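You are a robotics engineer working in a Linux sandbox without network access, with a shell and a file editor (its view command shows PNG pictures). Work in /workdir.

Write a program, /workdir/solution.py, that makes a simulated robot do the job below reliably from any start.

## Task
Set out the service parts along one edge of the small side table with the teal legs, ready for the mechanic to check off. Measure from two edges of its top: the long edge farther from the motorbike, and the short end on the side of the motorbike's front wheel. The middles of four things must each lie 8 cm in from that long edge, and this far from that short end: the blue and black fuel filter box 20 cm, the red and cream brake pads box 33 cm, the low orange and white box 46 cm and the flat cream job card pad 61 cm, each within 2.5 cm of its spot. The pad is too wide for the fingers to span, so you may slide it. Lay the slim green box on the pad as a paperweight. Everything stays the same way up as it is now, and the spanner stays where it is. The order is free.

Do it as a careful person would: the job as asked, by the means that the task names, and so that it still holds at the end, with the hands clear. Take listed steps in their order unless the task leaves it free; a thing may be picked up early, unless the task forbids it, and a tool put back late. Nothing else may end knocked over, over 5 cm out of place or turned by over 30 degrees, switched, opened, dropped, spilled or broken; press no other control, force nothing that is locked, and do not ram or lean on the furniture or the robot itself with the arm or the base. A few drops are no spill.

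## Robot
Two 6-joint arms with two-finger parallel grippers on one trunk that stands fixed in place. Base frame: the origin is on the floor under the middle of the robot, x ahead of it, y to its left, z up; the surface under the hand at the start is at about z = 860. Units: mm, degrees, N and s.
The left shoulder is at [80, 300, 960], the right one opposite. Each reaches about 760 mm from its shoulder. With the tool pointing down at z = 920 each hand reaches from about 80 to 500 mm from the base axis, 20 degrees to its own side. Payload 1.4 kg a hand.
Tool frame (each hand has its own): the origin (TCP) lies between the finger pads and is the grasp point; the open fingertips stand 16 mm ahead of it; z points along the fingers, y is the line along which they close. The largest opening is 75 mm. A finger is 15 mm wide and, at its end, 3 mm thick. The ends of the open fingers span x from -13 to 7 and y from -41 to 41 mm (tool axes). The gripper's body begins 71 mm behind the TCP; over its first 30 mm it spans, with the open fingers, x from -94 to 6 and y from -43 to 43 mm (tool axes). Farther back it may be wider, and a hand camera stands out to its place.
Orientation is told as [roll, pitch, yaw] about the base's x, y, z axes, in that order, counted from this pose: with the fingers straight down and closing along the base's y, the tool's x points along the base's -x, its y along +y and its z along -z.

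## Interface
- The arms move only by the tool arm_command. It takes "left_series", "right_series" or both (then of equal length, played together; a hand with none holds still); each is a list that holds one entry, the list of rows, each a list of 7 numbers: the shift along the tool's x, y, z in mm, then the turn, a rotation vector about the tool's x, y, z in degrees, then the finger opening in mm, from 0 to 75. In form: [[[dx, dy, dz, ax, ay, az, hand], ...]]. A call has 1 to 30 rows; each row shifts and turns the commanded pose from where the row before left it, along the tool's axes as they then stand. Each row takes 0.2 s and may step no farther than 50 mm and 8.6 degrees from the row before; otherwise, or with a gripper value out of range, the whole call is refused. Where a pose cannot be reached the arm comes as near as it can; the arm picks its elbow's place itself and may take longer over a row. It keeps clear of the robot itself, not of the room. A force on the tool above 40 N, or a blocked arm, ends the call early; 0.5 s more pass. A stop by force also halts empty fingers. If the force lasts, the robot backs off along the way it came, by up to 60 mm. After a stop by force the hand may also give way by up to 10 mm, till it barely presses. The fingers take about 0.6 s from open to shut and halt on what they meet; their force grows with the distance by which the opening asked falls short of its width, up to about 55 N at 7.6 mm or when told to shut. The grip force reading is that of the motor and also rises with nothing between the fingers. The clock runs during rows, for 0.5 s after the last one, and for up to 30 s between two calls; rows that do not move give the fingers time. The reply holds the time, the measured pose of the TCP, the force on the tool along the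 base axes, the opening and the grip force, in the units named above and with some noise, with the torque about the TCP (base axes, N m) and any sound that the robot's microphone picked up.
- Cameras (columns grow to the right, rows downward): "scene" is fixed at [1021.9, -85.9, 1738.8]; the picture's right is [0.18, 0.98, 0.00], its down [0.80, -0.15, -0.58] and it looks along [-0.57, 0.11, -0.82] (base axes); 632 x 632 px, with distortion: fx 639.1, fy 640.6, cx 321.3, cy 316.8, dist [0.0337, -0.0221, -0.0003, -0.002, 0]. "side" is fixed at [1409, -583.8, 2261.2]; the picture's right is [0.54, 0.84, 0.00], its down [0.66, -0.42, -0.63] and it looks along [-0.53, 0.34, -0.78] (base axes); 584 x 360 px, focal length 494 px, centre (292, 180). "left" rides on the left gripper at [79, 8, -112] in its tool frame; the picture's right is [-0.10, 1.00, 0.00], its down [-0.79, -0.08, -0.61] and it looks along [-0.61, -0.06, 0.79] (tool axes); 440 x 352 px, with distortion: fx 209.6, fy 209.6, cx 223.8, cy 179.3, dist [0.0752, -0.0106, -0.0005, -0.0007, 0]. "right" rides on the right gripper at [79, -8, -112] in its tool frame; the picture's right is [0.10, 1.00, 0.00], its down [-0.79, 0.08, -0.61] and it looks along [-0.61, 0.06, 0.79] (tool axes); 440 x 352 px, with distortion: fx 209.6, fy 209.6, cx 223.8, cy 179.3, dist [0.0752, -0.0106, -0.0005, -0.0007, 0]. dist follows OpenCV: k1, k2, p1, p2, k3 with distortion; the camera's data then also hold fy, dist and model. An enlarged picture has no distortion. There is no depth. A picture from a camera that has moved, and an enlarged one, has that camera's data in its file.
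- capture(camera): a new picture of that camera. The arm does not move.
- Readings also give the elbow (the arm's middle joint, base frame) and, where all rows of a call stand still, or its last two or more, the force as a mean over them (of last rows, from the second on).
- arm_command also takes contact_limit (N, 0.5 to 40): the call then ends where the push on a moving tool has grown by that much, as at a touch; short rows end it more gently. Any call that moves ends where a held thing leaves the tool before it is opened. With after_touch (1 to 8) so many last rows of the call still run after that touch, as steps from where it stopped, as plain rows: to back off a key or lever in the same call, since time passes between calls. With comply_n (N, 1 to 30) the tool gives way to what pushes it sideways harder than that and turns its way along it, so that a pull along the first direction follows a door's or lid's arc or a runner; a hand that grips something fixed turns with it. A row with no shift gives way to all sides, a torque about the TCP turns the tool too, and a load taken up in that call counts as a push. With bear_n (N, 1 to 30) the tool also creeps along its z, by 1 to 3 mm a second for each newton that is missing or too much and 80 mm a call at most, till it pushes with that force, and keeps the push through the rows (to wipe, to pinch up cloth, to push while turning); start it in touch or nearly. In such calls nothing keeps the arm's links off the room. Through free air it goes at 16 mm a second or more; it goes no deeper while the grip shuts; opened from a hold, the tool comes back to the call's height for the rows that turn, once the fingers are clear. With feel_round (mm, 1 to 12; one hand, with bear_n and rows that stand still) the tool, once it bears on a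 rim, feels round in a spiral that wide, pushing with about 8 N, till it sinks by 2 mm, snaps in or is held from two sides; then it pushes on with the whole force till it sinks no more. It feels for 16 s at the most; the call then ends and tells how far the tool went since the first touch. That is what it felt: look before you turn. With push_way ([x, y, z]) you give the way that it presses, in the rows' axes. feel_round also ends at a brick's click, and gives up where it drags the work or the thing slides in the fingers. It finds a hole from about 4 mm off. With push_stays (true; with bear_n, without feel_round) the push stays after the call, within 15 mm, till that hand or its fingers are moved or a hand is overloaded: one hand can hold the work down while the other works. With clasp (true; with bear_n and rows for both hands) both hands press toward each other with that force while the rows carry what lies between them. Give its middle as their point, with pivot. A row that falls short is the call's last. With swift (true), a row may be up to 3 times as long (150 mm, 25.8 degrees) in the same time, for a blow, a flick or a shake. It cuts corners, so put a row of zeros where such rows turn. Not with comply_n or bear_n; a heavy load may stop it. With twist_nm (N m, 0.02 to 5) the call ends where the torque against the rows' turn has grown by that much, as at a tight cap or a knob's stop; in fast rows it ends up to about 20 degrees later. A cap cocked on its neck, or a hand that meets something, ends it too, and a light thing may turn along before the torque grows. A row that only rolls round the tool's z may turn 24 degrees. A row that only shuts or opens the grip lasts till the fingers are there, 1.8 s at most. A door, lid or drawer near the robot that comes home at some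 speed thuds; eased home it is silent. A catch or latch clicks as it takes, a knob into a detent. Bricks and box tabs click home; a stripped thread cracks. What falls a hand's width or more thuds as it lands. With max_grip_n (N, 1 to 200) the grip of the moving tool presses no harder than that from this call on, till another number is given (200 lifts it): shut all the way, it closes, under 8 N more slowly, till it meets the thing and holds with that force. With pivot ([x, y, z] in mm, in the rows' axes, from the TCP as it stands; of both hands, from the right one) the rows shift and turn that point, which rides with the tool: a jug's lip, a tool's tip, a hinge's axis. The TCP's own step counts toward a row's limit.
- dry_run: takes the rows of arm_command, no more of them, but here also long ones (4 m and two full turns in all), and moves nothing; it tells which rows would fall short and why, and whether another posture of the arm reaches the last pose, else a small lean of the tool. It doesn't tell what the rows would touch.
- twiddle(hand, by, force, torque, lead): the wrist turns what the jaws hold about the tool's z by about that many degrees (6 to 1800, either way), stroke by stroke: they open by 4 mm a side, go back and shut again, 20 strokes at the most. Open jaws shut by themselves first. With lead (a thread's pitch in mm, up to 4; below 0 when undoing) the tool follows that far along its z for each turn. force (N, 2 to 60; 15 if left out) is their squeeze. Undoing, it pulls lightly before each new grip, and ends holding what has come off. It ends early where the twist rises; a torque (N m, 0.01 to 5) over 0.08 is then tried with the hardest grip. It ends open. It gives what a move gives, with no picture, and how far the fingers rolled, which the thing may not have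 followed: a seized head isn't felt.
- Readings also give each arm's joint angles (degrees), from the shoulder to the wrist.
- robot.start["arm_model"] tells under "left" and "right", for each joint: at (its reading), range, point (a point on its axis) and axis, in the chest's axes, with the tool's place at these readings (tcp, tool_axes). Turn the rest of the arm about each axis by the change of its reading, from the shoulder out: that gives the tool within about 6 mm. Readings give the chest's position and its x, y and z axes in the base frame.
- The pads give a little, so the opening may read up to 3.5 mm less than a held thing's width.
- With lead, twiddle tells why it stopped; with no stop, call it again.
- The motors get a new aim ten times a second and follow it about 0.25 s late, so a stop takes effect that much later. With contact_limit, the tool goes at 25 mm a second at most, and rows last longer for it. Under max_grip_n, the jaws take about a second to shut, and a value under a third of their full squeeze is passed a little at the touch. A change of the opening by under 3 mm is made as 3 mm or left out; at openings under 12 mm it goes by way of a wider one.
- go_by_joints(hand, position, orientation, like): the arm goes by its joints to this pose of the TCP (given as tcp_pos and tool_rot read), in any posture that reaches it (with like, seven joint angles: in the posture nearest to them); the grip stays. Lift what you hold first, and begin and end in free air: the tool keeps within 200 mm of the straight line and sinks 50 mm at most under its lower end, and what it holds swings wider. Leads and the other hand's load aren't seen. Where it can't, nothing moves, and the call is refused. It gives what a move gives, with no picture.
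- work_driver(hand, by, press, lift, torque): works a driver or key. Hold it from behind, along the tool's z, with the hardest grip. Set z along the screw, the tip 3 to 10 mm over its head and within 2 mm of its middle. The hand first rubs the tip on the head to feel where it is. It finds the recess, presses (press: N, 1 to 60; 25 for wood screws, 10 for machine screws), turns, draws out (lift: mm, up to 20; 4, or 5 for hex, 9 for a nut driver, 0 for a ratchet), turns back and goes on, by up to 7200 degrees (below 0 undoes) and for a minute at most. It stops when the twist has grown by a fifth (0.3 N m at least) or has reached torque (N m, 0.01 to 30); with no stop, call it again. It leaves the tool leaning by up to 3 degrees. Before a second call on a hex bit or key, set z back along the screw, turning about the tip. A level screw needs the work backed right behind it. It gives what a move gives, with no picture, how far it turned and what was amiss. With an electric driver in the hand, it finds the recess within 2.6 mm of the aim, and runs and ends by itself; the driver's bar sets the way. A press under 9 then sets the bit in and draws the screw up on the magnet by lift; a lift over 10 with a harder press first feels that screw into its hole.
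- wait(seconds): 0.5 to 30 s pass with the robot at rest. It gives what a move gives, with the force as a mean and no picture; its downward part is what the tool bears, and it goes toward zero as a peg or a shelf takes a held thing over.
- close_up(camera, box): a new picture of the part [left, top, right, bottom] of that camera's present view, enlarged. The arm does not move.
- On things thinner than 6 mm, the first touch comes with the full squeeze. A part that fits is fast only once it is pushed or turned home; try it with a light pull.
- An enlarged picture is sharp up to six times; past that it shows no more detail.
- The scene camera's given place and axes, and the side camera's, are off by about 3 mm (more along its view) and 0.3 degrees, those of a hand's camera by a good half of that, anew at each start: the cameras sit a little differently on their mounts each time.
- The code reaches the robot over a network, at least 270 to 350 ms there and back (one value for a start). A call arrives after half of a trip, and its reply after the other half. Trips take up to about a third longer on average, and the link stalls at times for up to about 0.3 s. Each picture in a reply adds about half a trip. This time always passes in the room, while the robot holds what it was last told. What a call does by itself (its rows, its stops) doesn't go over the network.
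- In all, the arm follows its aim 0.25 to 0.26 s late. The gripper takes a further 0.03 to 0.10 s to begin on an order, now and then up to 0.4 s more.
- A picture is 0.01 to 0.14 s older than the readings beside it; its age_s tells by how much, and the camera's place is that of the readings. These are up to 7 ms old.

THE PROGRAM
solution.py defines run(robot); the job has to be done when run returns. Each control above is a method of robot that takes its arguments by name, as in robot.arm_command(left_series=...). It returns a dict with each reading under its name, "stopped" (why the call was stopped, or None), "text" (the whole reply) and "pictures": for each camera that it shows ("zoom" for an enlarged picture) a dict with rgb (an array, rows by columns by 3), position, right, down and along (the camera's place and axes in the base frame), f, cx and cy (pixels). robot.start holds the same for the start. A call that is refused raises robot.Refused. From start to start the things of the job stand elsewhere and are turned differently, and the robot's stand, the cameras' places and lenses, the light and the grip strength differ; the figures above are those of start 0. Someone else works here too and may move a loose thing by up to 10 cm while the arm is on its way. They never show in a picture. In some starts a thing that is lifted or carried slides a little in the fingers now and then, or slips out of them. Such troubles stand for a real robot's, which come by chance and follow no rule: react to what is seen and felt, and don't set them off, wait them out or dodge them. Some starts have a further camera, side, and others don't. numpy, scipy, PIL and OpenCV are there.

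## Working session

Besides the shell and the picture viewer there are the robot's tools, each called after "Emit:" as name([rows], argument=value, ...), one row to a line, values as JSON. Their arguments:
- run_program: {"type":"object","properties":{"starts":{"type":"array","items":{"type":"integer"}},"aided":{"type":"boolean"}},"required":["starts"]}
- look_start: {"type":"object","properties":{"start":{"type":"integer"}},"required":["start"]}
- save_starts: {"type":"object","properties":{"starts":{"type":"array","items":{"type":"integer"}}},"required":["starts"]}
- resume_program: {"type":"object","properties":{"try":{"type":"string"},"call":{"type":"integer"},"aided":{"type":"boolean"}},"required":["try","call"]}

Start 0 reads:
time_s: 0.0
left_tcp_pos: [399.7, 298.8, 885.7]
left_tool_rot: [0.2, -0.6, -0.6]
left_contact_force: [0.1, -0.1, -0.1]
left_wrist_torque: [0.04, -0.01, 0.0]
left_finger_gap: 75.0
left_grip_force: 0.0
left_joint angles: [0.3, 26.7, 0.0, 93.1, 59.6, 90.2, -0.3]
left_elbow: [198.9, 298.9, 1196.1]
right_tcp_pos: [396.9, -302.8, 885.0]
right_tool_rot: [-0.4, 0.0, 0.0]
right_contact_force: [-0.2, -1.0, 0.3]
right_wrist_torque: [-0.04, 0.0, 0.03]
right_finger_gap: 75.0
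right_grip_force: 0.1
right_joint angles: [-0.2, 26.7, 0.0, 93.3, 60.0, 90.4, -0.2]
right_elbow: [199.2, -301.0, 1196.0]
chest position: [0.1, 0.0, 960.0]
chest axes: [[1.0, 0.0, 0.0], [0.0, 1.0, 0.0], [0.0, 0.0, 1.0]]
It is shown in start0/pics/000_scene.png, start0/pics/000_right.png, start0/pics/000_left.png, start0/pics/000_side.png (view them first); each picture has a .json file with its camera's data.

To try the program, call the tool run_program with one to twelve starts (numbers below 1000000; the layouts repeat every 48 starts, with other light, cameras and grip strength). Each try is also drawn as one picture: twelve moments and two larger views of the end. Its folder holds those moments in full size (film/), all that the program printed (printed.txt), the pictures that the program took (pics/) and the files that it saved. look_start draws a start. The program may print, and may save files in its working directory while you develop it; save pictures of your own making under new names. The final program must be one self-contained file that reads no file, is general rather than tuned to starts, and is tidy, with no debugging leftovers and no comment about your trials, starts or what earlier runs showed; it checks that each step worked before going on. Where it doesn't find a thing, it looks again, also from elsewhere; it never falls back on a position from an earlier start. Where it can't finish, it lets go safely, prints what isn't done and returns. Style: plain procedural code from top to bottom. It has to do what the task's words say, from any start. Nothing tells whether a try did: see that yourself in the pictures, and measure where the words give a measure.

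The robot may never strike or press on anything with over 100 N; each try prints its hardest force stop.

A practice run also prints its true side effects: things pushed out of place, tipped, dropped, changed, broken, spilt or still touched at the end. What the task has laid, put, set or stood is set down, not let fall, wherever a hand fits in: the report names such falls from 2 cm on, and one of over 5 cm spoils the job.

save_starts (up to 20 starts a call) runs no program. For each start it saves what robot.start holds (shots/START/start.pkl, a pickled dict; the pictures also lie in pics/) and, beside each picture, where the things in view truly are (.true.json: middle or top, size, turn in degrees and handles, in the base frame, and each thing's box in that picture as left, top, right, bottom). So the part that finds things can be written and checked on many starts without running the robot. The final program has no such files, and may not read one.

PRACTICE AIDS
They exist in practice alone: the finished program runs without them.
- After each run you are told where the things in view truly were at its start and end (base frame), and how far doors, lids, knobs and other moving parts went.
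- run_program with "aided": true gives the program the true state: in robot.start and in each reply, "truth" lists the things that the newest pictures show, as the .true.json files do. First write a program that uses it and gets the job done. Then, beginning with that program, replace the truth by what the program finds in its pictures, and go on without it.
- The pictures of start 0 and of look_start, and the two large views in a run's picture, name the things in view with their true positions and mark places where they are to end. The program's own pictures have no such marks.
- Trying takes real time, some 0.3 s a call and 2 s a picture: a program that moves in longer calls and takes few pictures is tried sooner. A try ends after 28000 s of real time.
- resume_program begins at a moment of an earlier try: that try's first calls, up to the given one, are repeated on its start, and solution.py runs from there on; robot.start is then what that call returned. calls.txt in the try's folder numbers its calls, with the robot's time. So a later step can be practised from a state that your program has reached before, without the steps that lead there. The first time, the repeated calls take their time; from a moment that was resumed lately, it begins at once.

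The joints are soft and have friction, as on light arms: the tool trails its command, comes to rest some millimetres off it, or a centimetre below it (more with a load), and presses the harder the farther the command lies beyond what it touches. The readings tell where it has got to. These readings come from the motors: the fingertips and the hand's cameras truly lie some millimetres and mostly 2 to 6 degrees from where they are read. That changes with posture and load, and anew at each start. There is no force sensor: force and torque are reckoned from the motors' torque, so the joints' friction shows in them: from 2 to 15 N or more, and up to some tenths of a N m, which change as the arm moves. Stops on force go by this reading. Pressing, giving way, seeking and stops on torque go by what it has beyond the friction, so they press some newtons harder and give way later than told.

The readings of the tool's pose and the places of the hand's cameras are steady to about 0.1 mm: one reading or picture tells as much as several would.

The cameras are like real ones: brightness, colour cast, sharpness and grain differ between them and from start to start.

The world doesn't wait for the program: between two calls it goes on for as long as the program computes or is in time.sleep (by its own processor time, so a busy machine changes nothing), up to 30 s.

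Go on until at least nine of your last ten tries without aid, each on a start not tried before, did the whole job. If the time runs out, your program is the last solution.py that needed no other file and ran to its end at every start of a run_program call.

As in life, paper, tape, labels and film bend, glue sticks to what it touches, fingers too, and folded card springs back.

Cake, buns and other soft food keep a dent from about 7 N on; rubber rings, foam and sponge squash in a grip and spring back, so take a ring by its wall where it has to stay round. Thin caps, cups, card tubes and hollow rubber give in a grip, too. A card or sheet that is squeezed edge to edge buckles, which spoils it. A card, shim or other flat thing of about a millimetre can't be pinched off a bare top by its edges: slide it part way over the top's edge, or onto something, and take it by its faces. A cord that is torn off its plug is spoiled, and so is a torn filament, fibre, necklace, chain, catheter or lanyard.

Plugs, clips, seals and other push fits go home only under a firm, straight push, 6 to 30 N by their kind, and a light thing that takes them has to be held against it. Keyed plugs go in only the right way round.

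```bash
cd /workdir; ls -laR . | head -60; cat start0/pics/*.json | head -150; nproc; python3 -V; pip list 2>/dev/null
```

```text
.:
total 16
drwxr-xr-x  4 agent agent 4096 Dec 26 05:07 .
drwxr-xr-x 22 root  root  4096 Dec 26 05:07 ..
drwxr-xr-x  2 agent agent 4096 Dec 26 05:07 pics
drwxr-xr-x  3 agent agent 4096 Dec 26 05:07 start0

./pics:
total 8
drwxr-xr-x 2 agent agent 4096 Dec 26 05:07 .
drwxr-xr-x 4 agent agent 4096 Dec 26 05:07 ..

./start0:
total 12
drwxr-xr-x 3 agent agent 4096 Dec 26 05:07 .
drwxr-xr-x 4 agent agent 4096 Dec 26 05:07 ..
drwxr-xr-x 2 agent agent 4096 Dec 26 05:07 pics

./start0/pics:
total 1196
drwxr-xr-x 2 agent agent   4096 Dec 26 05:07 .
drwxr-xr-x 3 agent agent   4096 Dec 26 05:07 ..
-rw-r--r-- 1 agent agent    275 Jan  1  1970 000_left.json
-rw-r--r-- 1 agent agent 174647 Jan  1  1970 000_left.png
-rw-r--r-- 1 agent agent    276 Jan  1  1970 000_right.json
-rw-r--r-- 1 agent agent 178196 Jan  1  1970 000_right.png
-rw-r--r-- 1 agent agent    274 Jan  1  1970 000_scene.json
-rw-r--r-- 1 agent agent 499622 Jan  1  1970 000_scene.png
-rw-r--r-- 1 agent agent    197 Jan  1  1970 000_side.json
-rw-r--r-- 1 agent agent 341325 Jan  1  1970 000_side.png
{"position": [319.3, 307.4, 997.4], "right": [0.1091, 0.9941, 0.0044], "down": [0.7797, -0.0884, 0.6199], "along": [0.6166, -0.0643, -0.7847], "f": 209.6, "cx": 223.8, "cy": 179.3, "fy": 209.6, "dist": [0.0752, -0.0106, -0.0005, -0.0007, 0], "model": "radial", "age_s": 0.07}{"position": [317.8, -310.4, 997.2], "right": [-0.0956, 0.9954, -0.0077], "down": [0.7879, 0.0804, 0.6104], "along": [0.6083, 0.0522, -0.792], "f": 209.6, "cx": 223.8, "cy": 179.3, "fy": 209.6, "dist": [0.0752, -0.0106, -0.0005, -0.0007, 0], "model": "radial", "age_s": 0.077}{"position": [1021.9, -85.9, 1738.8], "right": [0.1838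, 0.983, 0.0], "down": [0.8013, -0.1498, -0.5793], "along": [-0.5694, 0.1065, -0.8151], "f": 639.1, "cx": 321.3, "cy": 316.8, "fy": 640.6, "dist": [0.0337, -0.0221, -0.0003, -0.002, 0], "model": "radial", "age_s": 0.084}{"position": [1409.0, -583.8, 2261.2], "right": [0.5365, 0.8439, 0.0], "down": [0.6586, -0.4187, -0.6252], "along": [-0.5277, 0.3354, -0.7804], "f": 494.5, "cx": 292.0, "cy": 180.0, "age_s": 0.074}2
Python 3.13.15
```

View /workdir/start0/pics/000_scene.png

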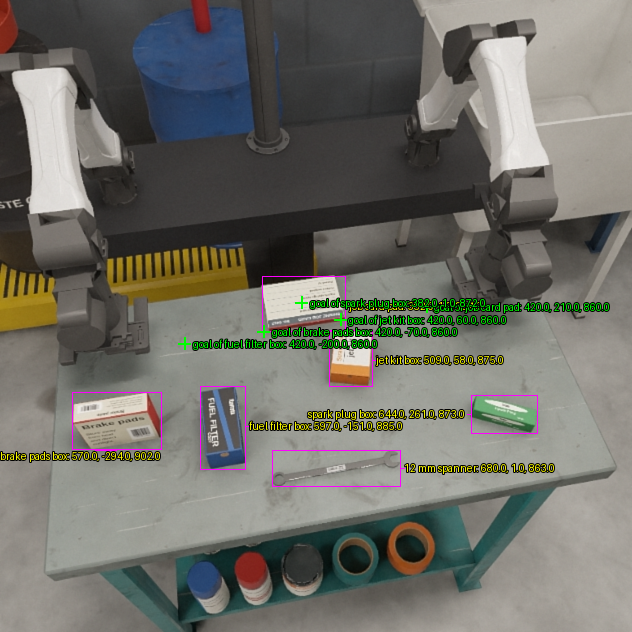

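View /workdir/start0/pics/000_right.png

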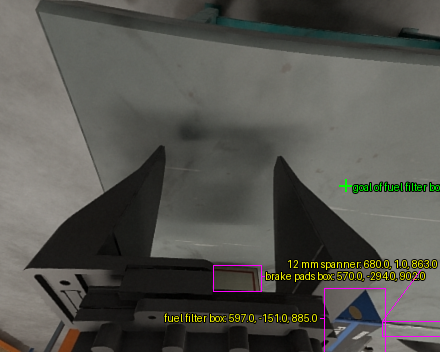

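View /workdir/start0/pics/000_left.png

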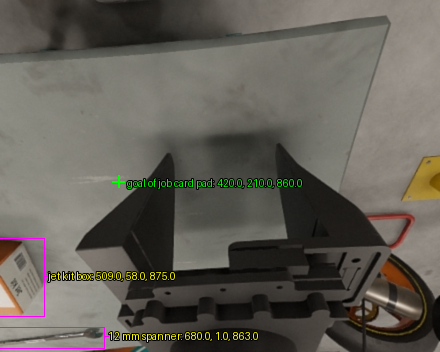

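View /workdir/start0/pics/000_side.png

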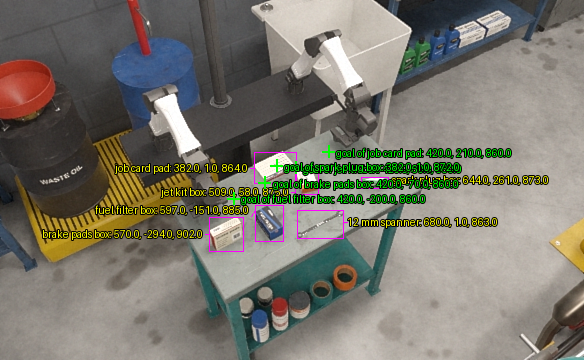

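Emit:
save_starts(starts=[0,1,2,3,4,5,6,7,8,9,10,11,12,13,14,15,16,17,18,19])

```text
shots/0: start.pkl, pics/000_scene.true.json, pics/000_right.true.json, pics/000_left.true.json, pics/000_side.true.json
shots/1: start.pkl, pics/000_scene.true.json, pics/000_right.true.json, pics/000_left.true.json, pics/000_side.true.json
shots/2: start.pkl, pics/000_scene.true.json, pics/000_right.true.json, pics/000_left.true.json, pics/000_side.true.json
shots/3: start.pkl, pics/000_scene.true.json, pics/000_right.true.json, pics/000_left.true.json, pics/000_side.true.json
shots/4: start.pkl, pics/000_scene.true.json, pics/000_right.true.json, pics/000_left.true.json, pics/000_side.true.json
shots/5: start.pkl, pics/000_scene.true.json, pics/000_right.true.json, pics/000_left.true.json, pics/000_side.true.json
shots/6: start.pkl, pics/000_scene.true.json, pics/000_right.true.json, pics/000_left.true.json, pics/000_side.true.json
shots/7: start.pkl, pics/000_scene.true.json, pics/000_right.true.json, pics/000_left.true.json, pics/000_side.true.json
shots/8: start.pkl, pics/000_scene.true.json, pics/000_right.true.json, pics/000_left.true.json, pics/000_side.true.json
shots/9: start.pkl, pics/000_scene.true.json, pics/000_right.true.json, pics/000_left.true.json, pics/000_side.true.json
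shots/10: start.pkl, pics/000_scene.true.json, pics/000_right.true.json, pics/000_left.true.json, pics/000_side.true.json
shots/11: start.pkl, pics/000_scene.true.json, pics/000_right.true.json, pics/000_left.true.json, pics/000_side.true.json
shots/12: start.pkl, pics/000_scene.true.json, pics/000_right.true.json, pics/000_left.true.json, pics/000_side.true.json
shots/13: start.pkl, pics/000_scene.true.json, pics/000_right.true.json, pics/000_left.true.json, pics/000_side.true.json
shots/14: start.pkl, pics/000_scene.true.json, pics/000_right.true.json, pics/000_left.true.json, pics/000_side.true.json
shots/15: start.pkl, pics/000_scene.true.json, pics/000_right.true.json, pics/000_left.true.json, pics/000_side.true.json
shots/16: start.pkl, pics/000_scene.true.json, pics/000_right.true.json, pics/000_left.true.json, pics/000_side.true.json
shots/17: start.pkl, pics/000_scene.true.json, pics/000_right.true.json, pics/000_left.true.json, pics/000_side.true.json
shots/18: start.pkl, pics/000_scene.true.json, pics/000_right.true.json, pics/000_left.true.json, pics/000_side.true.json
shots/19: start.pkl, pics/000_scene.true.json, pics/000_right.true.json, pics/000_left.true.json, pics/000_side.true.json
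```

Emit:
look_start(start=1)

```text
time_s: 0.0
left_tcp_pos: [395.4, 299.7, 889.2]
left_tool_rot: [0.3, 0.3, -0.5]
left_contact_force: [-1.0, -0.1, 0.0]
left_wrist_torque: [0.03, -0.02, -0.01]
left_finger_gap: 75.0
left_grip_force: 0.1
left_joint angles: [0.2, 26.5, 0.0, 92.7, 61.1, 90.3, -0.2]
left_elbow: [198.2, 298.9, 1196.0]
right_tcp_pos: [397.7, -300.1, 885.5]
right_tool_rot: [-0.5, -0.2, 0.5]
right_contact_force: [0.3, -0.7, 0.0]
right_wrist_torque: [0.01, -0.01, -0.02]
right_finger_gap: 75.0
right_grip_force: 0.1
right_joint angles: [0.2, 26.6, 0.0, 93.2, 59.9, 90.5, -0.3]
right_elbow: [198.1, -298.9, 1196.2]
chest position: [0.1, -0.0, 960.0]
chest axes: [[1.0, 0.0, 0.0], [0.0, 1.0, 0.0], [0.0, 0.0, 1.0]]
pictures: runs/002_start1/pics/000_scene.png, runs/002_start1/pics/000_right.png, runs/002_start1/pics/000_left.png, runs/002_start1/pics/000_side.png
```

Emit:
save_starts(starts=[20,21,22,23,24,25,26,27,28,29,30,31,32,33,34,35,36,37,38,39])

```text
shots/20: start.pkl, pics/000_scene.true.json, pics/000_right.true.json, pics/000_left.true.json, pics/000_side.true.json
shots/21: start.pkl, pics/000_scene.true.json, pics/000_right.true.json, pics/000_left.true.json, pics/000_side.true.json
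shots/22: start.pkl, pics/000_scene.true.json, pics/000_right.true.json, pics/000_left.true.json, pics/000_side.true.json
shots/23: start.pkl, pics/000_scene.true.json, pics/000_right.true.json, pics/000_left.true.json, pics/000_side.true.json
shots/24: start.pkl, pics/000_scene.true.json, pics/000_right.true.json, pics/000_left.true.json, pics/000_side.true.json
shots/25: start.pkl, pics/000_scene.true.json, pics/000_right.true.json, pics/000_left.true.json, pics/000_side.true.json
shots/26: start.pkl, pics/000_scene.true.json, pics/000_right.true.json, pics/000_left.true.json, pics/000_side.true.json
shots/27: start.pkl, pics/000_scene.true.json, pics/000_right.true.json, pics/000_left.true.json, pics/000_side.true.json
shots/28: start.pkl, pics/000_scene.true.json, pics/000_right.true.json, pics/000_left.true.json, pics/000_side.true.json
shots/29: start.pkl, pics/000_scene.true.json, pics/000_right.true.json, pics/000_left.true.json, pics/000_side.true.json
shots/30: start.pkl, pics/000_scene.true.json, pics/000_right.true.json, pics/000_left.true.json, pics/000_side.true.json
shots/31: start.pkl, pics/000_scene.true.json, pics/000_right.true.json, pics/000_left.true.json, pics/000_side.true.json
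shots/32: start.pkl, pics/000_scene.true.json, pics/000_right.true.json, pics/000_left.true.json, pics/000_side.true.json
shots/33: start.pkl, pics/000_scene.true.json, pics/000_right.true.json, pics/000_left.true.json, pics/000_side.true.json
shots/34: start.pkl, pics/000_scene.true.json, pics/000_right.true.json, pics/000_left.true.json, pics/000_side.true.json
shots/35: start.pkl, pics/000_scene.true.json, pics/000_right.true.json, pics/000_left.true.json, pics/000_side.true.json
start 36: the simulator could not run this start; take another
shots/37: start.pkl, pics/000_scene.true.json, pics/000_right.true.json, pics/000_left.true.json, pics/000_side.true.json
shots/38: start.pkl, pics/000_scene.true.json, pics/000_right.true.json, pics/000_left.true.json, pics/000_side.true.json
shots/39: start.pkl, pics/000_scene.true.json, pics/000_right.true.json, pics/000_left.true.json, pics/000_side.true.json
```

```bash
cd /workdir; ls shots/0 shots/0/pics; cat shots/0/pics/000_scene.true.json; python3 -c "
import pickle
d=pickle.load(open('shots/0/start.pkl','rb'))
for k,v in d.items():
    if k=='pictures':
        for c,p in v.items(): print(c,{a:(b if a!='rgb' else b.shape) for a,b in p.items()})
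    else: print(k,':',v)
"; python3 -c "
import numpy,scipy,cv2,PIL;print(numpy.__version__,scipy.__version__,cv2.__version__,PIL.__version__)"; python3 -c "import matplotlib"; python3 -c "import sklearn"; python3 -c "import torch"; which gcc
```

```text
shots/0:
pics
start.pkl

shots/0/pics:
000_left.json
000_left.png
000_left.true.json
000_right.json
000_right.png
000_right.true.json
000_scene.json
000_scene.png
000_scene.true.json
000_side.json
000_side.png
000_side.true.json
{"time_s": 0.0, "things": [{"name": "job card pad", "centre": [382.0, 1.0, 864.0], "size": [127.0, 90.0, 9.0], "yaw": -90.0, "tilt": 0, "foot_top_z": [860.0, 869.0], "box": [262, 276, 345, 331]}, {"name": "side table top", "top": [550.0, 0.0, 860.0], "size": [700.0, 340.0], "yaw": 90.0}, {"name": "jet kit box", "centre": [509.0, 58.0, 875.0], "size": [80.0, 60.0, 30.0], "yaw": 164.0, "tilt": 0, "foot_top_z": [860.0, 890.0], "box": [329, 330, 372, 386]}, {"name": "spark plug box", "centre": [644.0, 261.0, 873.0], "size": [90.0, 26.0, 26.0], "yaw": 63.0, "tilt": 0, "foot_top_z": [860.0, 886.0], "box": [471, 395, 537, 433]}, {"name": "fuel filter box", "centre": [597.0, -151.0, 885.0], "size": [100.0, 50.0, 50.0], "yaw": 0.0, "tilt": 0, "foot_top_z": [860.0, 910.0], "box": [200, 386, 245, 469]}, {"name": "brake pads box", "centre": [570.0, -294.0, 902.0], "size": [100.0, 30.0, 85.0], "yaw": -90.0, "tilt": 0, "foot_top_z": [860.0, 945.0], "box": [72, 392, 161, 449]}, {"name": "12 mm spanner", "centre": [680.0, 1.0, 863.0], "size": [184.0, 23.0, 5.0], "yaw": -90.0, "tilt": 0, "foot_top_z": [860.0, 865.0], "box": [272, 450, 400, 486]}]}stopped : None
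text : time_s: 0.0
left_tcp_pos: [399.7, 298.8, 885.7]
left_tool_rot: [0.2, -0.6, -0.6]
left_contact_force: [0.1, -0.1, -0.1]
left_wrist_torque: [0.04, -0.01, 0.0]
left_finger_gap: 75.0
left_grip_force: 0.0
left_joint angles: [0.3, 26.7, 0.0, 93.1, 59.6, 90.2, -0.3]
left_elbow: [198.9, 298.9, 1196.1]
right_tcp_pos: [396.9, -302.8, 885.0]
right_tool_rot: [-0.4, 0.0, 0.0]
right_contact_force: [-0.2, -1.0, 0.3]
right_wrist_torque: [-0.04, 0.0, 0.03]
right_finger_gap: 75.0
right_grip_force: 0.1
right_joint angles: [-0.2, 26.7, 0.0, 93.3, 60.0, 90.4, -0.2]
right_elbow: [199.2, -301.0, 1196.0]
chest position: [0.1, 0.0, 960.0]
chest axes: [[1.0, 0.0, 0.0], [0.0, 1.0, 0.0], [0.0, 0.0, 1.0]]
time_s : 0.0
left_tcp_pos : [399.7, 298.8, 885.7]
left_tool_rot : [0.2, -0.6, -0.6]
left_contact_force : [0.1, -0.1, -0.1]
left_wrist_torque : [0.04, -0.01, 0.0]
left_finger_gap : 75.0
left_grip_force : 0.0
left_joint angles : [0.3, 26.7, 0.0, 93.1, 59.6, 90.2, -0.3]
left_elbow : [198.9, 298.9, 1196.1]
right_tcp_pos : [396.9, -302.8, 885.0]
right_tool_rot : [-0.4, 0.0, 0.0]
right_contact_force : [-0.2, -1.0, 0.3]
right_wrist_torque : [-0.04, 0.0, 0.03]
right_finger_gap : 75.0
right_grip_force : 0.1
right_joint angles : [-0.2, 26.7, 0.0, 93.3, 60.0, 90.4, -0.2]
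right_elbow : [199.2, -301.0, 1196.0]
chest position : [0.1, 0.0, 960.0]
chest axes : [[1.0, 0.0, 0.0], [0.0, 1.0, 0.0], [0.0, 0.0, 1.0]]
scene {'position': array([1021.9,  -85.9, 1738.8]), 'right': array([0.1838, 0.983 , 0.    ]), 'down': array([ 0.8013, -0.1498, -0.5793]), 'along': array([-0.5694,  0.1065, -0.8151]), 'f': 639.1, 'cx': 321.3, 'cy': 316.8, 'fy': 640.6, 'dist': array([ 0.0337, -0.0221, -0.0003, -0.002 ,  0.    ]), 'model': 'radial', 'age_s': 0.084, 'rgb': (632, 632, 3)}
right {'position': array([ 317.8, -310.4,  997.2]), 'right': array([-0.0956,  0.9954, -0.0077]), 'down': array([0.7879, 0.0804, 0.6104]), 'along': array([ 0.6083,  0.0522, -0.792 ]), 'f': 209.6, 'cx': 223.8, 'cy': 179.3, 'fy': 209.6, 'dist': array([ 0.0752, -0.0106, -0.0005, -0.0007,  0.    ]), 'model': 'radial', 'age_s': 0.077, 'rgb': (352, 440, 3)}
left {'position': array([319.3, 307.4, 997.4]), 'right': array([0.1091, 0.9941, 0.0044]), 'down': array([ 0.7797, -0.0884,  0.6199]), 'along': array([ 0.6166, -0.0643, -0.7847]), 'f': 209.6, 'cx': 223.8, 'cy': 179.3, 'fy': 209.6, 'dist': array([ 0.0752, -0.0106, -0.0005, -0.0007,  0.    ]), 'model': 'radial', 'age_s': 0.07, 'rgb': (352, 440, 3)}
side {'position': array([1409. , -583.8, 2261.2]), 'right': array([0.5365, 0.8439, 0.    ]), 'down': array([ 0.6586, -0.4187, -0.6252]), 'along': array([-0.5277,  0.3354, -0.7804]), 'f': 494.5, 'cx': 292.0, 'cy': 180.0, 'age_s': 0.074, 'rgb': (360, 584, 3)}
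arm_model : {'left': {'at': [0.29, 26.68, 0.0, 93.07, 59.63, 90.17, -0.32], 'range': [[-148.0, 173.0], [-88.0, 118.0], [0.0, 0.0], [2.0, 175.0], [-88.0, 88.0], [2.0, 178.0], [-118.0, 118.0]], 'point': [[60.0, 300.0, -40.9], [80.0, 299.9, 0.0], [80.0, 299.9, 0.0], [198.5, 299.3, 235.9], [441.0, 298.1, 166.4], [481.3, 297.9, 92.9], [442.2, 298.2, 57.2]], 'axis': [[0.0, 0.0, -1.0], [0.005, 1.0, 0.0], [0.0, 0.0, 0.0], [0.005, 1.0, 0.0], [0.005, 1.0, 0.0], [0.9999, -0.005, 0.0109], [-0.011, -0.0029, 0.9999]], 'slides': [False, False, False, False, False, False, False], 'tcp': [399.6, 299.0, -74.3], 'tool_axes': [[-0.9999, 0.0105, -0.0109], [0.0105, 0.9999, 0.003], [0.011, 0.0029, -0.9999]]}, 'right': {'at': [-0.25, 26.73, 0.0, 93.27, 60.02, 90.44, -0.24], 'range': [[-148.0, 173.0], [-88.0, 118.0], [0.0, 0.0], [2.0, 175.0], [-88.0, 88.0], [2.0, 178.0], [-118.0, 118.0]], 'point': [[60.0, -300.0, -40.9], [80.0, -300.1, 0.0], [80.0, -300.1, 0.0], [198.7, -300.6, 235.8], [440.9, -301.6, 165.3], [480.4, -301.8, 91.3], [440.9, -301.9, 56.0]], 'axis': [[0.0, 0.0, 1.0], [0.0043, 1.0, 0.0], [0.0, 0.0, 0.0], [0.0043, 1.0, 0.0], [0.0043, 1.0, 0.0], [-1.0, 0.0043, 0.0003], [-0.0003, -0.0077, -1.0]], 'slides': [False, False, False, False, False, False, False], 'tcp': [396.8, -302.9, -75.0], 'tool_axes': [[-1.0, 0.0002, 0.0003], [0.0002, 1.0, -0.0077], [-0.0003, -0.0077, -1.0]]}}
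2.3.5 1.16.1 4.12.0 12.3.0Traceback (most recent call last):
  File "<string>", line 1, in <module>
    import matplotlib
ModuleNotFoundError: No module named 'matplotlib'
Traceback (most recent call last):
  File "<string>", line 1, in <module>
    import sklearn
ModuleNotFoundError: No module named 'sklearn'
Traceback (most recent call last):
  File "<string>", line 1, in <module>
    import torch
ModuleNotFoundError: No module named 'torch'
which: no gcc in (/usr/local/sbin:/usr/local/bin:/usr/sbin:/usr/bin:/sbin:/bin)
```

```bash
cd /workdir; mkdir -p dev viz; cat > dev/common.py <<'E'
import pickle, json, glob, os, numpy as np, cv2
def starts(): return sorted(int(os.path.basename(os.path.dirname(p))) for p in glob.glob('/workdir/shots/*/start.pkl'))
def load(s):
    d=pickle.load(open(f'/workdir/shots/{s}/start.pkl','rb'))
    T={}
    for f in glob.glob(f'/workdir/shots/{s}/pics/*.true.json'):
        for t in json.load(open(f))['things']: T.setdefault(t['name'],t)
    return d,T
def save(name,rgb): cv2.imwrite('/workdir/viz/'+name,cv2.cvtColor(np.ascontiguousarray(rgb),cv2.COLOR_RGB2BGR))
def montage(ims,n):
    h=max(i.shape[0] for i in ims); w=max(i.shape[1] for i in ims)
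    r=(len(ims)+n-1)//n
    M=np.zeros((r*h,n*w,3),np.uint8)
    for k,i in enumerate(ims): M[k//n*h:k//n*h+i.shape[0],k%n*w:k%n*w+i.shape[1]]=i
    return M
E
cd dev; python3 - <<'E'
from common import *
S=starts()
ims=[]
for s in S:
    d,T=load(s)
    p=d['pictures']['scene']
    print(s,list(d['pictures']),p['rgb'].shape,p['position'],p['f'],d['chest position'],d['left_tcp_pos'])
    print('   ',T['side table top'])
    print('   ',' | '.join(f"{n[:5]} {t['centre'][0]:.0f},{t['centre'][1]:.0f},{t['yaw']:.0f} {[int(a) for a in t['size']]}" for n,t in sorted(T.items()) if 'centre' in t))
    im=cv2.resize(p['rgb'],(500,500),interpolation=cv2.INTER_AREA); cv2.putText(im,str(s),(5,25),0,0.9,(255,255,0),2); ims.append(im)
for k in range(0,len(ims),12): save(f'm{k//12}.png',montage(ims[k:k+12],4))
E
```

```text
0 ['scene', 'right', 'left', 'side'] (632, 632, 3) [1021.9  -85.9 1738.8] 639.1 [0.1, 0.0, 960.0] [399.7, 298.8, 885.7]
    {'name': 'side table top', 'top': [550.0, 0.0, 860.0], 'size': [700.0, 340.0], 'yaw': 90.0}
    12 mm 680,1,-90 [184, 23, 5] | brake 570,-294,-90 [100, 30, 85] | fuel  597,-151,0 [100, 50, 50] | jet k 509,58,164 [80, 60, 30] | job c 382,1,-90 [127, 90, 9] | spark 644,261,63 [90, 26, 26]
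1 ['scene', 'right', 'left', 'side'] (632, 632, 3) [ 966.6 -472.5 1622.4] 617.8 [0.1, -0.0, 960.0] [395.4, 299.7, 889.2]
    {'name': 'side table top', 'top': [550.0, 0.0, 860.0], 'size': [700.0, 340.0], 'yaw': 90.0}
    12 mm 710,35,-90 [184, 23, 5] | brake 578,-268,-90 [100, 30, 85] | fuel  459,-74,0 [100, 50, 50] | jet k 583,48,80 [80, 60, 30] | job c 382,56,-90 [127, 90, 9] | spark 621,203,-159 [90, 26, 26]
2 ['scene', 'right', 'left', 'side'] (632, 632, 3) [1029.7  133.5 1716.7] 632.0 [0.0, 0.0, 960.0] [398.6, 299.6, 886.8]
    {'name': 'side table top', 'top': [550.0, 50.0, 860.0], 'size': [700.0, 340.0], 'yaw': 90.0}
    12 mm 710,-61,-90 [184, 23, 5] | brake 552,-281,-90 [100, 30, 85] | fuel  569,-147,0 [100, 50, 50] | jet k 625,15,-79 [80, 60, 30] | job c 419,13,-90 [127, 90, 9] | spark 657,164,43 [90, 26, 26]
3 ['scene', 'right', 'left', 'side'] (632, 632, 3) [ 796.2 -721.3 1974.2] 833.1 [-0.1, 0.2, 960.1] [396.4, 302.5, 886.6]
    {'name': 'side table top', 'top': [550.0, 50.0, 860.0], 'size': [700.0, 340.0], 'yaw': 90.0}
    12 mm 710,16,-90 [184, 23, 5] | brake 578,-219,-90 [100, 30, 85] | fuel  629,-25,0 [100, 50, 50] | jet k 530,113,-30 [80, 60, 30] | job c 422,-90,-90 [127, 90, 9] | spark 578,307,-103 [90, 26, 26]
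4 ['scene', 'right', 'left', 'side'] (632, 632, 3) [ 930.2  472.1 1674.3] 609.6 [0.1, -0.0, 959.9] [307.6, 298.0, 884.6]
    {'name': 'side table top', 'top': [550.0, 150.0, 860.0], 'size': [700.0, 340.0], 'yaw': 90.0}
    12 mm 710,300,-90 [184, 23, 5] | brake 687,125,-90 [100, 30, 85] | fuel  602,241,0 [100, 50, 50] | jet k 651,356,83 [80, 60, 30] | job c 419,214,-90 [127, 90, 9] | spark 558,426,175 [90, 26, 26]
5 ['scene', 'right', 'left', 'side'] (632, 632, 3) [ 722.8 -495.7 1623. ] 666.7 [-0.0, -0.1, 960.1] [397.3, 303.0, 886.3]
    {'name': 'side table top', 'top': [550.0, 150.0, 860.0], 'size': [700.0, 340.0], 'yaw': 90.0}
    12 mm 710,-19,-90 [184, 23, 5] | brake 607,-94,-90 [100, 30, 85] | fuel  650,-187,0 [100, 50, 50] | jet k 491,110,-174 [80, 60, 30] | job c 408,-26,-90 [127, 90, 9] | spark 630,279,145 [90, 26, 26]
6 ['scene', 'right', 'left', 'side'] (632, 632, 3) [ 897.  -596.1 1505.7] 651.7 [0.0, 0.1, 960.0] [397.2, 302.7, 886.5]
    {'name': 'side table top', 'top': [550.0, 50.0, 860.0], 'size': [700.0, 340.0], 'yaw': 90.0}
    12 mm 710,-24,-90 [184, 23, 5] | brake 504,-139,-90 [100, 30, 85] | fuel  633,-101,0 [100, 50, 50] | jet k 585,41,60 [80, 60, 30] | job c 408,86,-90 [127, 90, 9] | spark 668,193,-88 [90, 26, 26]
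7 ['scene', 'right', 'left', 'side'] (632, 632, 3) [1032.1  189.6 1701.3] 615.6 [0.0, -0.1, 959.9] [397.6, 299.1, 886.0]
    {'name': 'side table top', 'top': [550.0, 50.0, 860.0], 'size': [700.0, 340.0], 'yaw': 90.0}
    12 mm 710,-32,-90 [184, 23, 5] | brake 572,-286,-90 [100, 30, 85] | fuel  580,-130,0 [100, 50, 50] | jet k 564,37,-48 [80, 60, 30] | job c 419,-102,-90 [127, 90, 9] | spark 610,204,-142 [90, 26, 26]
8 ['scene', 'right', 'left', 'side'] (632, 632, 3) [ 886.7 -608.3 1494.6] 650.4 [-0.2, -0.1, 960.0] [397.0, 303.2, 887.0]
    {'name': 'side table top', 'top': [550.0, 50.0, 860.0], 'size': [700.0, 340.0], 'yaw': 90.0}
    12 mm 710,-36,-90 [184, 23, 5] | brake 531,-265,-90 [100, 30, 85] | fuel  606,-176,0 [100, 50, 50] | jet k 606,60,-32 [80, 60, 30] | job c 438,-81,-90 [127, 90, 9] | spark 702,149,-22 [90, 26, 26]
9 ['scene', 'right', 'left', 'side'] (632, 632, 3) [1013.8  498.3 1595.6] 591.9 [-0.0, -0.0, 959.8] [306.1, 299.8, 885.2]
    {'name': 'side table top', 'top': [500.0, 50.0, 860.0], 'size': [700.0, 340.0], 'yaw': 90.0}
    12 mm 660,175,-90 [184, 23, 5] | brake 587,-98,-90 [100, 30, 85] | fuel  553,93,0 [100, 50, 50] | jet k 545,347,167 [80, 60, 30] | job c 389,229,-90 [127, 90, 9] | spark 421,407,72 [90, 26, 26]
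10 ['scene', 'right', 'left', 'side'] (632, 632, 3) [1119.3  -20.3 1594.6] 633.7 [0.2, -0.1, 959.9] [397.2, 303.0, 886.3]
    {'name': 'side table top', 'top': [500.0, 0.0, 860.0], 'size': [700.0, 340.0], 'yaw': 90.0}
    12 mm 660,68,-90 [184, 23, 5] | brake 477,-166,-90 [100, 30, 85] | fuel  530,34,0 [100, 50, 50] | jet k 527,133,43 [80, 60, 30] | job c 327,162,-90 [127, 90, 9] | spark 654,212,-157 [90, 26, 26]
11 ['scene', 'right', 'left', 'side'] (632, 632, 3) [ 938.7  226.9 1734.7] 675.9 [-0.2, -0.1, 960.0] [399.4, 301.5, 885.7]
    {'name': 'side table top', 'top': [500.0, 0.0, 860.0], 'size': [700.0, 340.0], 'yaw': 90.0}
    12 mm 660,40,-90 [184, 23, 5] | brake 645,-126,-90 [100, 30, 85] | fuel  427,-110,0 [100, 50, 50] | jet k 513,215,83 [80, 60, 30] | job c 339,93,-90 [127, 90, 9] | spark 613,234,49 [90, 26, 26]
12 ['scene', 'right', 'left', 'side'] (632, 632, 3) [ 425.5 -648.7 1627.2] 670.9 [-0.0, -0.1, 960.1] [397.4, 299.4, 884.5]
    {'name': 'side table top', 'top': [550.0, 50.0, 860.0], 'size': [700.0, 340.0], 'yaw': 90.0}
    12 mm 710,18,-90 [184, 23, 5] | brake 502,-248,-90 [100, 30, 85] | fuel  480,-113,0 [100, 50, 50] | jet k 601,14,112 [80, 60, 30] | job c 476,53,-90 [127, 90, 9] | spark 656,279,7 [90, 26, 26]
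13 ['scene', 'right', 'left', 'side'] (632, 632, 3) [ 963.3  663.9 1477.4] 675.0 [-0.0, -0.1, 960.1] [305.3, 301.1, 885.7]
    {'name': 'side table top', 'top': [550.0, 50.0, 860.0], 'size': [700.0, 340.0], 'yaw': 90.0}
    12 mm 710,145,-90 [184, 23, 5] | brake 605,-177,-90 [100, 30, 85] | fuel  514,-29,0 [100, 50, 50] | jet k 544,214,-63 [80, 60, 30] | job c 418,201,-90 [127, 90, 9] | spark 623,318,81 [90, 26, 26]
14 ['scene', 'right', 'left', 'side'] (632, 632, 3) [1148.6 -159.1 1569.5] 698.5 [0.1, 0.0, 960.0] [394.4, 300.1, 891.5]
    {'name': 'side table top', 'top': [550.0, 50.0, 860.0], 'size': [700.0, 340.0], 'yaw': 90.0}
    12 mm 710,-23,-90 [184, 23, 5] | brake 680,-276,-90 [100, 30, 85] | fuel  491,-108,0 [100, 50, 50] | jet k 577,-7,51 [80, 60, 30] | job c 394,100,-90 [127, 90, 9] | spark 626,121,18 [90, 26, 26]
15 ['scene', 'right', 'left', 'side'] (632, 632, 3) [1073.8  530.9 1494. ] 565.2 [-0.1, -0.0, 960.2] [393.8, 301.0, 891.9]
    {'name': 'side table top', 'top': [550.0, 150.0, 860.0], 'size': [700.0, 340.0], 'yaw': 90.0}
    12 mm 710,70,-90 [184, 23, 5] | brake 442,-176,-90 [100, 30, 85] | fuel  465,-74,0 [100, 50, 50] | jet k 598,159,-115 [80, 60, 30] | job c 405,97,-90 [127, 90, 9] | spark 508,239,-97 [90, 26, 26]
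16 ['scene', 'right', 'left', 'side'] (632, 632, 3) [1154.2  263.6 1575.4] 599.9 [-0.1, -0.0, 959.9] [397.5, 302.1, 885.4]
    {'name': 'side table top', 'top': [550.0, 50.0, 860.0], 'size': [700.0, 340.0], 'yaw': 90.0}
    12 mm 710,-16,-90 [184, 23, 5] | brake 539,-228,-90 [100, 30, 85] | fuel  612,-113,0 [100, 50, 50] | jet k 559,61,-138 [80, 60, 30] | job c 446,-27,-90 [127, 90, 9] | spark 559,230,165 [90, 26, 26]
17 ['scene', 'right', 'left', 'side'] (632, 632, 3) [ 998.1  403.8 1747. ] 626.8 [0.1, -0.0, 960.0] [396.7, 299.8, 884.7]
    {'name': 'side table top', 'top': [636.0, 0.0, 860.0], 'size': [700.0, 340.0], 'yaw': 45.0}
    12 mm 721,-142,-135 [184, 23, 5] | brake 431,-218,-135 [100, 30, 85] | fuel  468,-92,-45 [100, 50, 50] | jet k 680,-77,-140 [80, 60, 30] | job c 567,161,-135 [127, 90, 9] | spark 740,23,-138 [90, 26, 26]
18 ['scene', 'right', 'left', 'side'] (632, 632, 3) [1063.7 -850.4 1679.3] 844.5 [-0.1, -0.0, 960.0] [393.9, 301.6, 891.3]
    {'name': 'side table top', 'top': [550.0, 50.0, 860.0], 'size': [700.0, 340.0], 'yaw': 90.0}
    12 mm 710,-47,-90 [184, 23, 5] | brake 685,-241,-90 [100, 30, 85] | fuel  630,5,0 [100, 50, 50] | jet k 517,29,-76 [80, 60, 30] | job c 410,-1,-90 [127, 90, 9] | spark 616,233,-119 [90, 26, 26]
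19 ['scene', 'right', 'left', 'side'] (632, 632, 3) [1083.8  -46.5 1636.6] 571.7 [-0.1, 0.1, 959.9] [396.5, 302.5, 886.4]
    {'name': 'side table top', 'top': [500.0, 0.0, 860.0], 'size': [700.0, 340.0], 'yaw': 90.0}
    12 mm 660,179,-90 [184, 23, 5] | brake 542,-117,-90 [100, 30, 85] | fuel  600,49,0 [100, 50, 50] | jet k 519,180,-129 [80, 60, 30] | job c 338,193,-90 [127, 90, 9] | spark 607,309,-79 [90, 26, 26]
20 ['scene', 'right', 'left', 'side'] (632, 632, 3) [ 782.9 -615.2 2031.7] 844.5 [-0.0, -0.2, 959.8] [396.8, 300.7, 885.3]
    {'name': 'side table top', 'top': [500.0, 50.0, 860.0], 'size': [700.0, 340.0], 'yaw': 90.0}
    12 mm 660,-111,-90 [184, 23, 5] | brake 561,-293,-90 [100, 30, 85] | fuel  479,-268,0 [100, 50, 50] | jet k 572,-39,53 [80, 60, 30] | job c 372,-181,-90 [127, 90, 9] | spark 464,130,-114 [90, 26, 26]
21 ['scene', 'right', 'left', 'side'] (632, 632, 3) [1036.2 -510.2 1455.6] 649.4 [0.0, 0.0, 960.0] [393.6, 302.5, 890.7]
    {'name': 'side table top', 'top': [500.0, 0.0, 860.0], 'size': [700.0, 340.0], 'yaw': 90.0}
    12 mm 660,136,-90 [184, 23, 5] | brake 610,-131,-90 [100, 30, 85] | fuel  581,112,0 [100, 50, 50] | jet k 502,241,-175 [80, 60, 30] | job c 397,83,-90 [127, 90, 9] | spark 663,273,-9 [90, 26, 26]
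22 ['scene', 'right', 'left', 'side'] (632, 632, 3) [ 946.9 -423.  1592.9] 637.2 [0.2, 0.2, 960.1] [397.5, 299.7, 885.2]
    {'name': 'side table top', 'top': [500.0, 50.0, 860.0], 'size': [700.0, 340.0], 'yaw': 90.0}
    12 mm 660,-94,-90 [184, 23, 5] | brake 601,-240,-90 [100, 30, 85] | fuel  391,-210,0 [100, 50, 50] | jet k 535,-26,-81 [80, 60, 30] | job c 384,32,-90 [127, 90, 9] | spark 463,180,92 [90, 26, 26]
23 ['scene', 'right', 'left', 'side'] (632, 632, 3) [1544.2  268.5 1632. ] 821.6 [-0.0, -0.1, 960.1] [397.1, 299.7, 886.7]
    {'name': 'side table top', 'top': [550.0, 50.0, 860.0], 'size': [700.0, 340.0], 'yaw': 90.0}
    12 mm 710,-11,-90 [184, 23, 5] | brake 699,-183,-90 [100, 30, 85] | fuel  590,-201,0 [100, 50, 50] | jet k 527,135,-5 [80, 60, 30] | job c 429,-79,-90 [127, 90, 9] | spark 685,166,-148 [90, 26, 26]
24 ['scene', 'right', 'left', 'side'] (632, 632, 3) [1187.3  -79.8 1560.2] 637.8 [-0.0, -0.0, 959.9] [397.6, 302.8, 894.1]
    {'name': 'side table top', 'top': [550.0, 50.0, 860.0], 'size': [700.0, 340.0], 'yaw': 90.0}
    12 mm 710,211,-90 [184, 23, 5] | brake 520,-67,-90 [100, 30, 85] | fuel  668,37,0 [100, 50, 50] | jet k 613,296,132 [80, 60, 30] | job c 388,109,-90 [127, 90, 9] | spark 454,384,-148 [90, 26, 26]
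25 ['scene', 'right', 'left', 'side'] (632, 632, 3) [1162.9   33.6 1600.4] 594.1 [0.0, -0.0, 960.1] [398.0, 302.6, 885.8]
    {'name': 'side table top', 'top': [550.0, 50.0, 860.0], 'size': [700.0, 340.0], 'yaw': 90.0}
    12 mm 710,232,-90 [184, 23, 5] | brake 645,51,-90 [100, 30, 85] | fuel  553,150,0 [100, 50, 50] | jet k 628,322,54 [80, 60, 30] | job c 389,134,-90 [127, 90, 9] | spark 539,277,95 [90, 26, 26]
26 ['scene', 'right', 'left', 'side'] (632, 632, 3) [1183.3  -36.5 1577.7] 763.3 [-0.1, 0.0, 960.2] [398.2, 300.4, 885.7]
    {'name': 'side table top', 'top': [550.0, 0.0, 860.0], 'size': [700.0, 340.0], 'yaw': 90.0}
    12 mm 710,-142,-90 [184, 23, 5] | brake 519,-283,-90 [100, 30, 85] | fuel  602,-220,0 [100, 50, 50] | jet k 568,12,58 [80, 60, 30] | job c 444,-11,-90 [127, 90, 9] | spark 655,110,30 [90, 26, 26]
27 ['scene', 'right', 'left', 'side'] (632, 632, 3) [ 730.3 -551.6 1664.2] 619.9 [0.1, -0.0, 959.9] [397.6, 302.4, 886.9]
    {'name': 'side table top', 'top': [550.0, 50.0, 860.0], 'size': [700.0, 340.0], 'yaw': 90.0}
    12 mm 710,-1,-90 [184, 23, 5] | brake 631,-299,-90 [100, 30, 85] | fuel  522,-155,0 [100, 50, 50] | jet k 474,86,100 [80, 60, 30] | job c 403,-55,-90 [127, 90, 9] | spark 627,248,-106 [90, 26, 26]
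28 ['scene', 'right', 'left', 'side'] (632, 632, 3) [1000.5   88.2 1757.9] 596.1 [-0.1, 0.1, 959.9] [398.9, 300.7, 886.0]
    {'name': 'side table top', 'top': [550.0, 50.0, 860.0], 'size': [700.0, 340.0], 'yaw': 90.0}
    12 mm 710,97,-90 [184, 23, 5] | brake 532,-112,-90 [100, 30, 85] | fuel  633,15,0 [100, 50, 50] | jet k 529,110,158 [80, 60, 30] | job c 397,9,-90 [127, 90, 9] | spark 585,356,1 [90, 26, 26]
29 ['scene', 'right', 'left', 'side'] (632, 632, 3) [ 751.5 -667.7 1521.1] 660.6 [-0.1, -0.0, 960.0] [394.1, 300.9, 888.4]
    {'name': 'side table top', 'top': [550.0, 50.0, 860.0], 'size': [700.0, 340.0], 'yaw': 90.0}
    brake 491,-291,-90 [100, 30, 85] | fuel  575,-128,0 [100, 50, 50] | jet k 559,34,63 [80, 60, 30] | job c 413,13,-90 [127, 90, 9] | spark 549,141,-87 [90, 26, 26]
30 ['scene', 'right', 'left', 'side'] (632, 632, 3) [ 221.  -655.2 2059.9] 782.9 [0.1, 0.1, 959.9] [203.9, 622.1, 883.8]
    {'name': 'side table top', 'top': [550.0, 150.0, 860.0], 'size': [700.0, 340.0], 'yaw': 90.0}
    brake 595,78,-90 [100, 30, 85] | fuel  582,229,0 [100, 50, 50] | jet k 536,328,73 [80, 60, 30] | job c 415,431,-90 [127, 90, 9] | spark 580,469,41 [90, 26, 26]
31 ['scene', 'right', 'left', 'side'] (632, 632, 3) [1099.5 -313.6 1545.7] 664.6 [-0.1, 0.1, 959.9] [399.1, 298.9, 886.3]
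    {'name': 'side table top', 'top': [550.0, 50.0, 860.0], 'size': [700.0, 340.0], 'yaw': 90.0}
    12 mm 710,9,-90 [184, 23, 5] | brake 512,-303,-90 [100, 30, 85] | fuel  524,-110,0 [100, 50, 50] | jet k 588,91,-19 [80, 60, 30] | job c 387,89,-90 [127, 90, 9] | spark 565,240,47 [90, 26, 26]
32 ['scene', 'right', 'left', 'side'] (632, 632, 3) [ 463.2 -503.2 1762.8] 618.7 [-0.1, 0.0, 959.9] [393.7, 297.2, 888.1]
    {'name': 'side table top', 'top': [550.0, 50.0, 860.0], 'size': [700.0, 340.0], 'yaw': 90.0}
    12 mm 710,134,-90 [184, 23, 5] | brake 690,-38,-90 [100, 30, 85] | fuel  489,15,0 [100, 50, 50] | jet k 616,191,-74 [80, 60, 30] | job c 415,193,-90 [127, 90, 9] | spark 668,337,-140 [90, 26, 26]
33 ['scene', 'right', 'left', 'side'] (632, 632, 3) [ 744.6  460.3 1746.7] 758.5 [0.0, -0.0, 960.1] [398.7, 299.5, 884.7]
    {'name': 'side table top', 'top': [550.0, 0.0, 860.0], 'size': [700.0, 340.0], 'yaw': 90.0}
    12 mm 710,-122,-90 [184, 23, 5] | brake 712,-328,-90 [100, 30, 85] | fuel  490,-254,0 [100, 50, 50] | jet k 650,-70,95 [80, 60, 30] | job c 537,-47,-90 [127, 90, 9] | spark 612,116,-63 [90, 26, 26]
34 ['scene', 'right', 'left', 'side'] (632, 632, 3) [ 935.5 -175.2 1773.5] 634.5 [-0.1, 0.0, 959.9] [398.6, 302.6, 887.0]
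    {'name': 'side table top', 'top': [550.0, 50.0, 860.0], 'size': [700.0, 340.0], 'yaw': 90.0}
    12 mm 710,90,-90 [184, 23, 5] | brake 690,-169,-90 [100, 30, 85] | fuel  535,33,0 [100, 50, 50] | jet k 588,159,-159 [80, 60, 30] | job c 401,65,-90 [127, 90, 9] | spark 541,360,-2 [90, 26, 26]
35 ['scene', 'right', 'left', 'side'] (632, 632, 3) [1049.5 -201.  1691.4] 635.1 [-0.2, 0.0, 960.0] [397.5, 297.7, 886.2]
    {'name': 'side table top', 'top': [550.0, 0.0, 860.0], 'size': [700.0, 340.0], 'yaw': 90.0}
    12 mm 710,98,-90 [184, 23, 5] | brake 544,-102,-90 [100, 30, 85] | fuel  652,-40,0 [100, 50, 50] | jet k 559,119,-134 [80, 60, 30] | job c 400,168,-90 [127, 90, 9] | spark 634,240,-86 [90, 26, 26]
37 ['scene', 'right', 'left', 'side'] (632, 632, 3) [ 856.4  368.9 1753.9] 676.6 [-0.1, 0.2, 960.0] [398.0, 301.4, 886.0]
    {'name': 'side table top', 'top': [500.0, 0.0, 860.0], 'size': [700.0, 340.0], 'yaw': 90.0}
    12 mm 660,88,-90 [184, 23, 5] | brake 442,-27,-90 [100, 30, 85] | fuel  542,-123,0 [100, 50, 50] | jet k 488,82,-108 [80, 60, 30] | job c 389,99,-90 [127, 90, 9] | spark 496,333,57 [90, 26, 26]
38 ['scene', 'right', 'left', 'side'] (632, 632, 3) [1115.1  161.9 1625.6] 613.5 [0.2, 0.1, 960.1] [398.9, 297.6, 885.5]
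    {'name': 'side table top', 'top': [550.0, 50.0, 860.0], 'size': [700.0, 340.0], 'yaw': 90.0}
    brake 495,-286,-90 [100, 30, 85] | fuel  599,-99,0 [100, 50, 50] | jet k 538,91,5 [80, 60, 30] | job c 398,-81,-90 [127, 90, 9] | spark 711,149,108 [90, 26, 26]
39 ['scene', 'right', 'left', 'side'] (632, 632, 3) [ 708.9 -605.2 1617.6] 658.6 [-0.1, 0.1, 960.2] [397.4, 301.1, 886.5]
    {'name': 'side table top', 'top': [550.0, 50.0, 860.0], 'size': [700.0, 340.0], 'yaw': 90.0}
    12 mm 710,4,-90 [184, 23, 5] | brake 582,-199,-90 [100, 30, 85] | fuel  437,-98,0 [100, 50, 50] | jet k 619,61,-31 [80, 60, 30] | job c 451,15,-90 [127, 90, 9] | spark 678,234,-23 [90, 26, 26]
```

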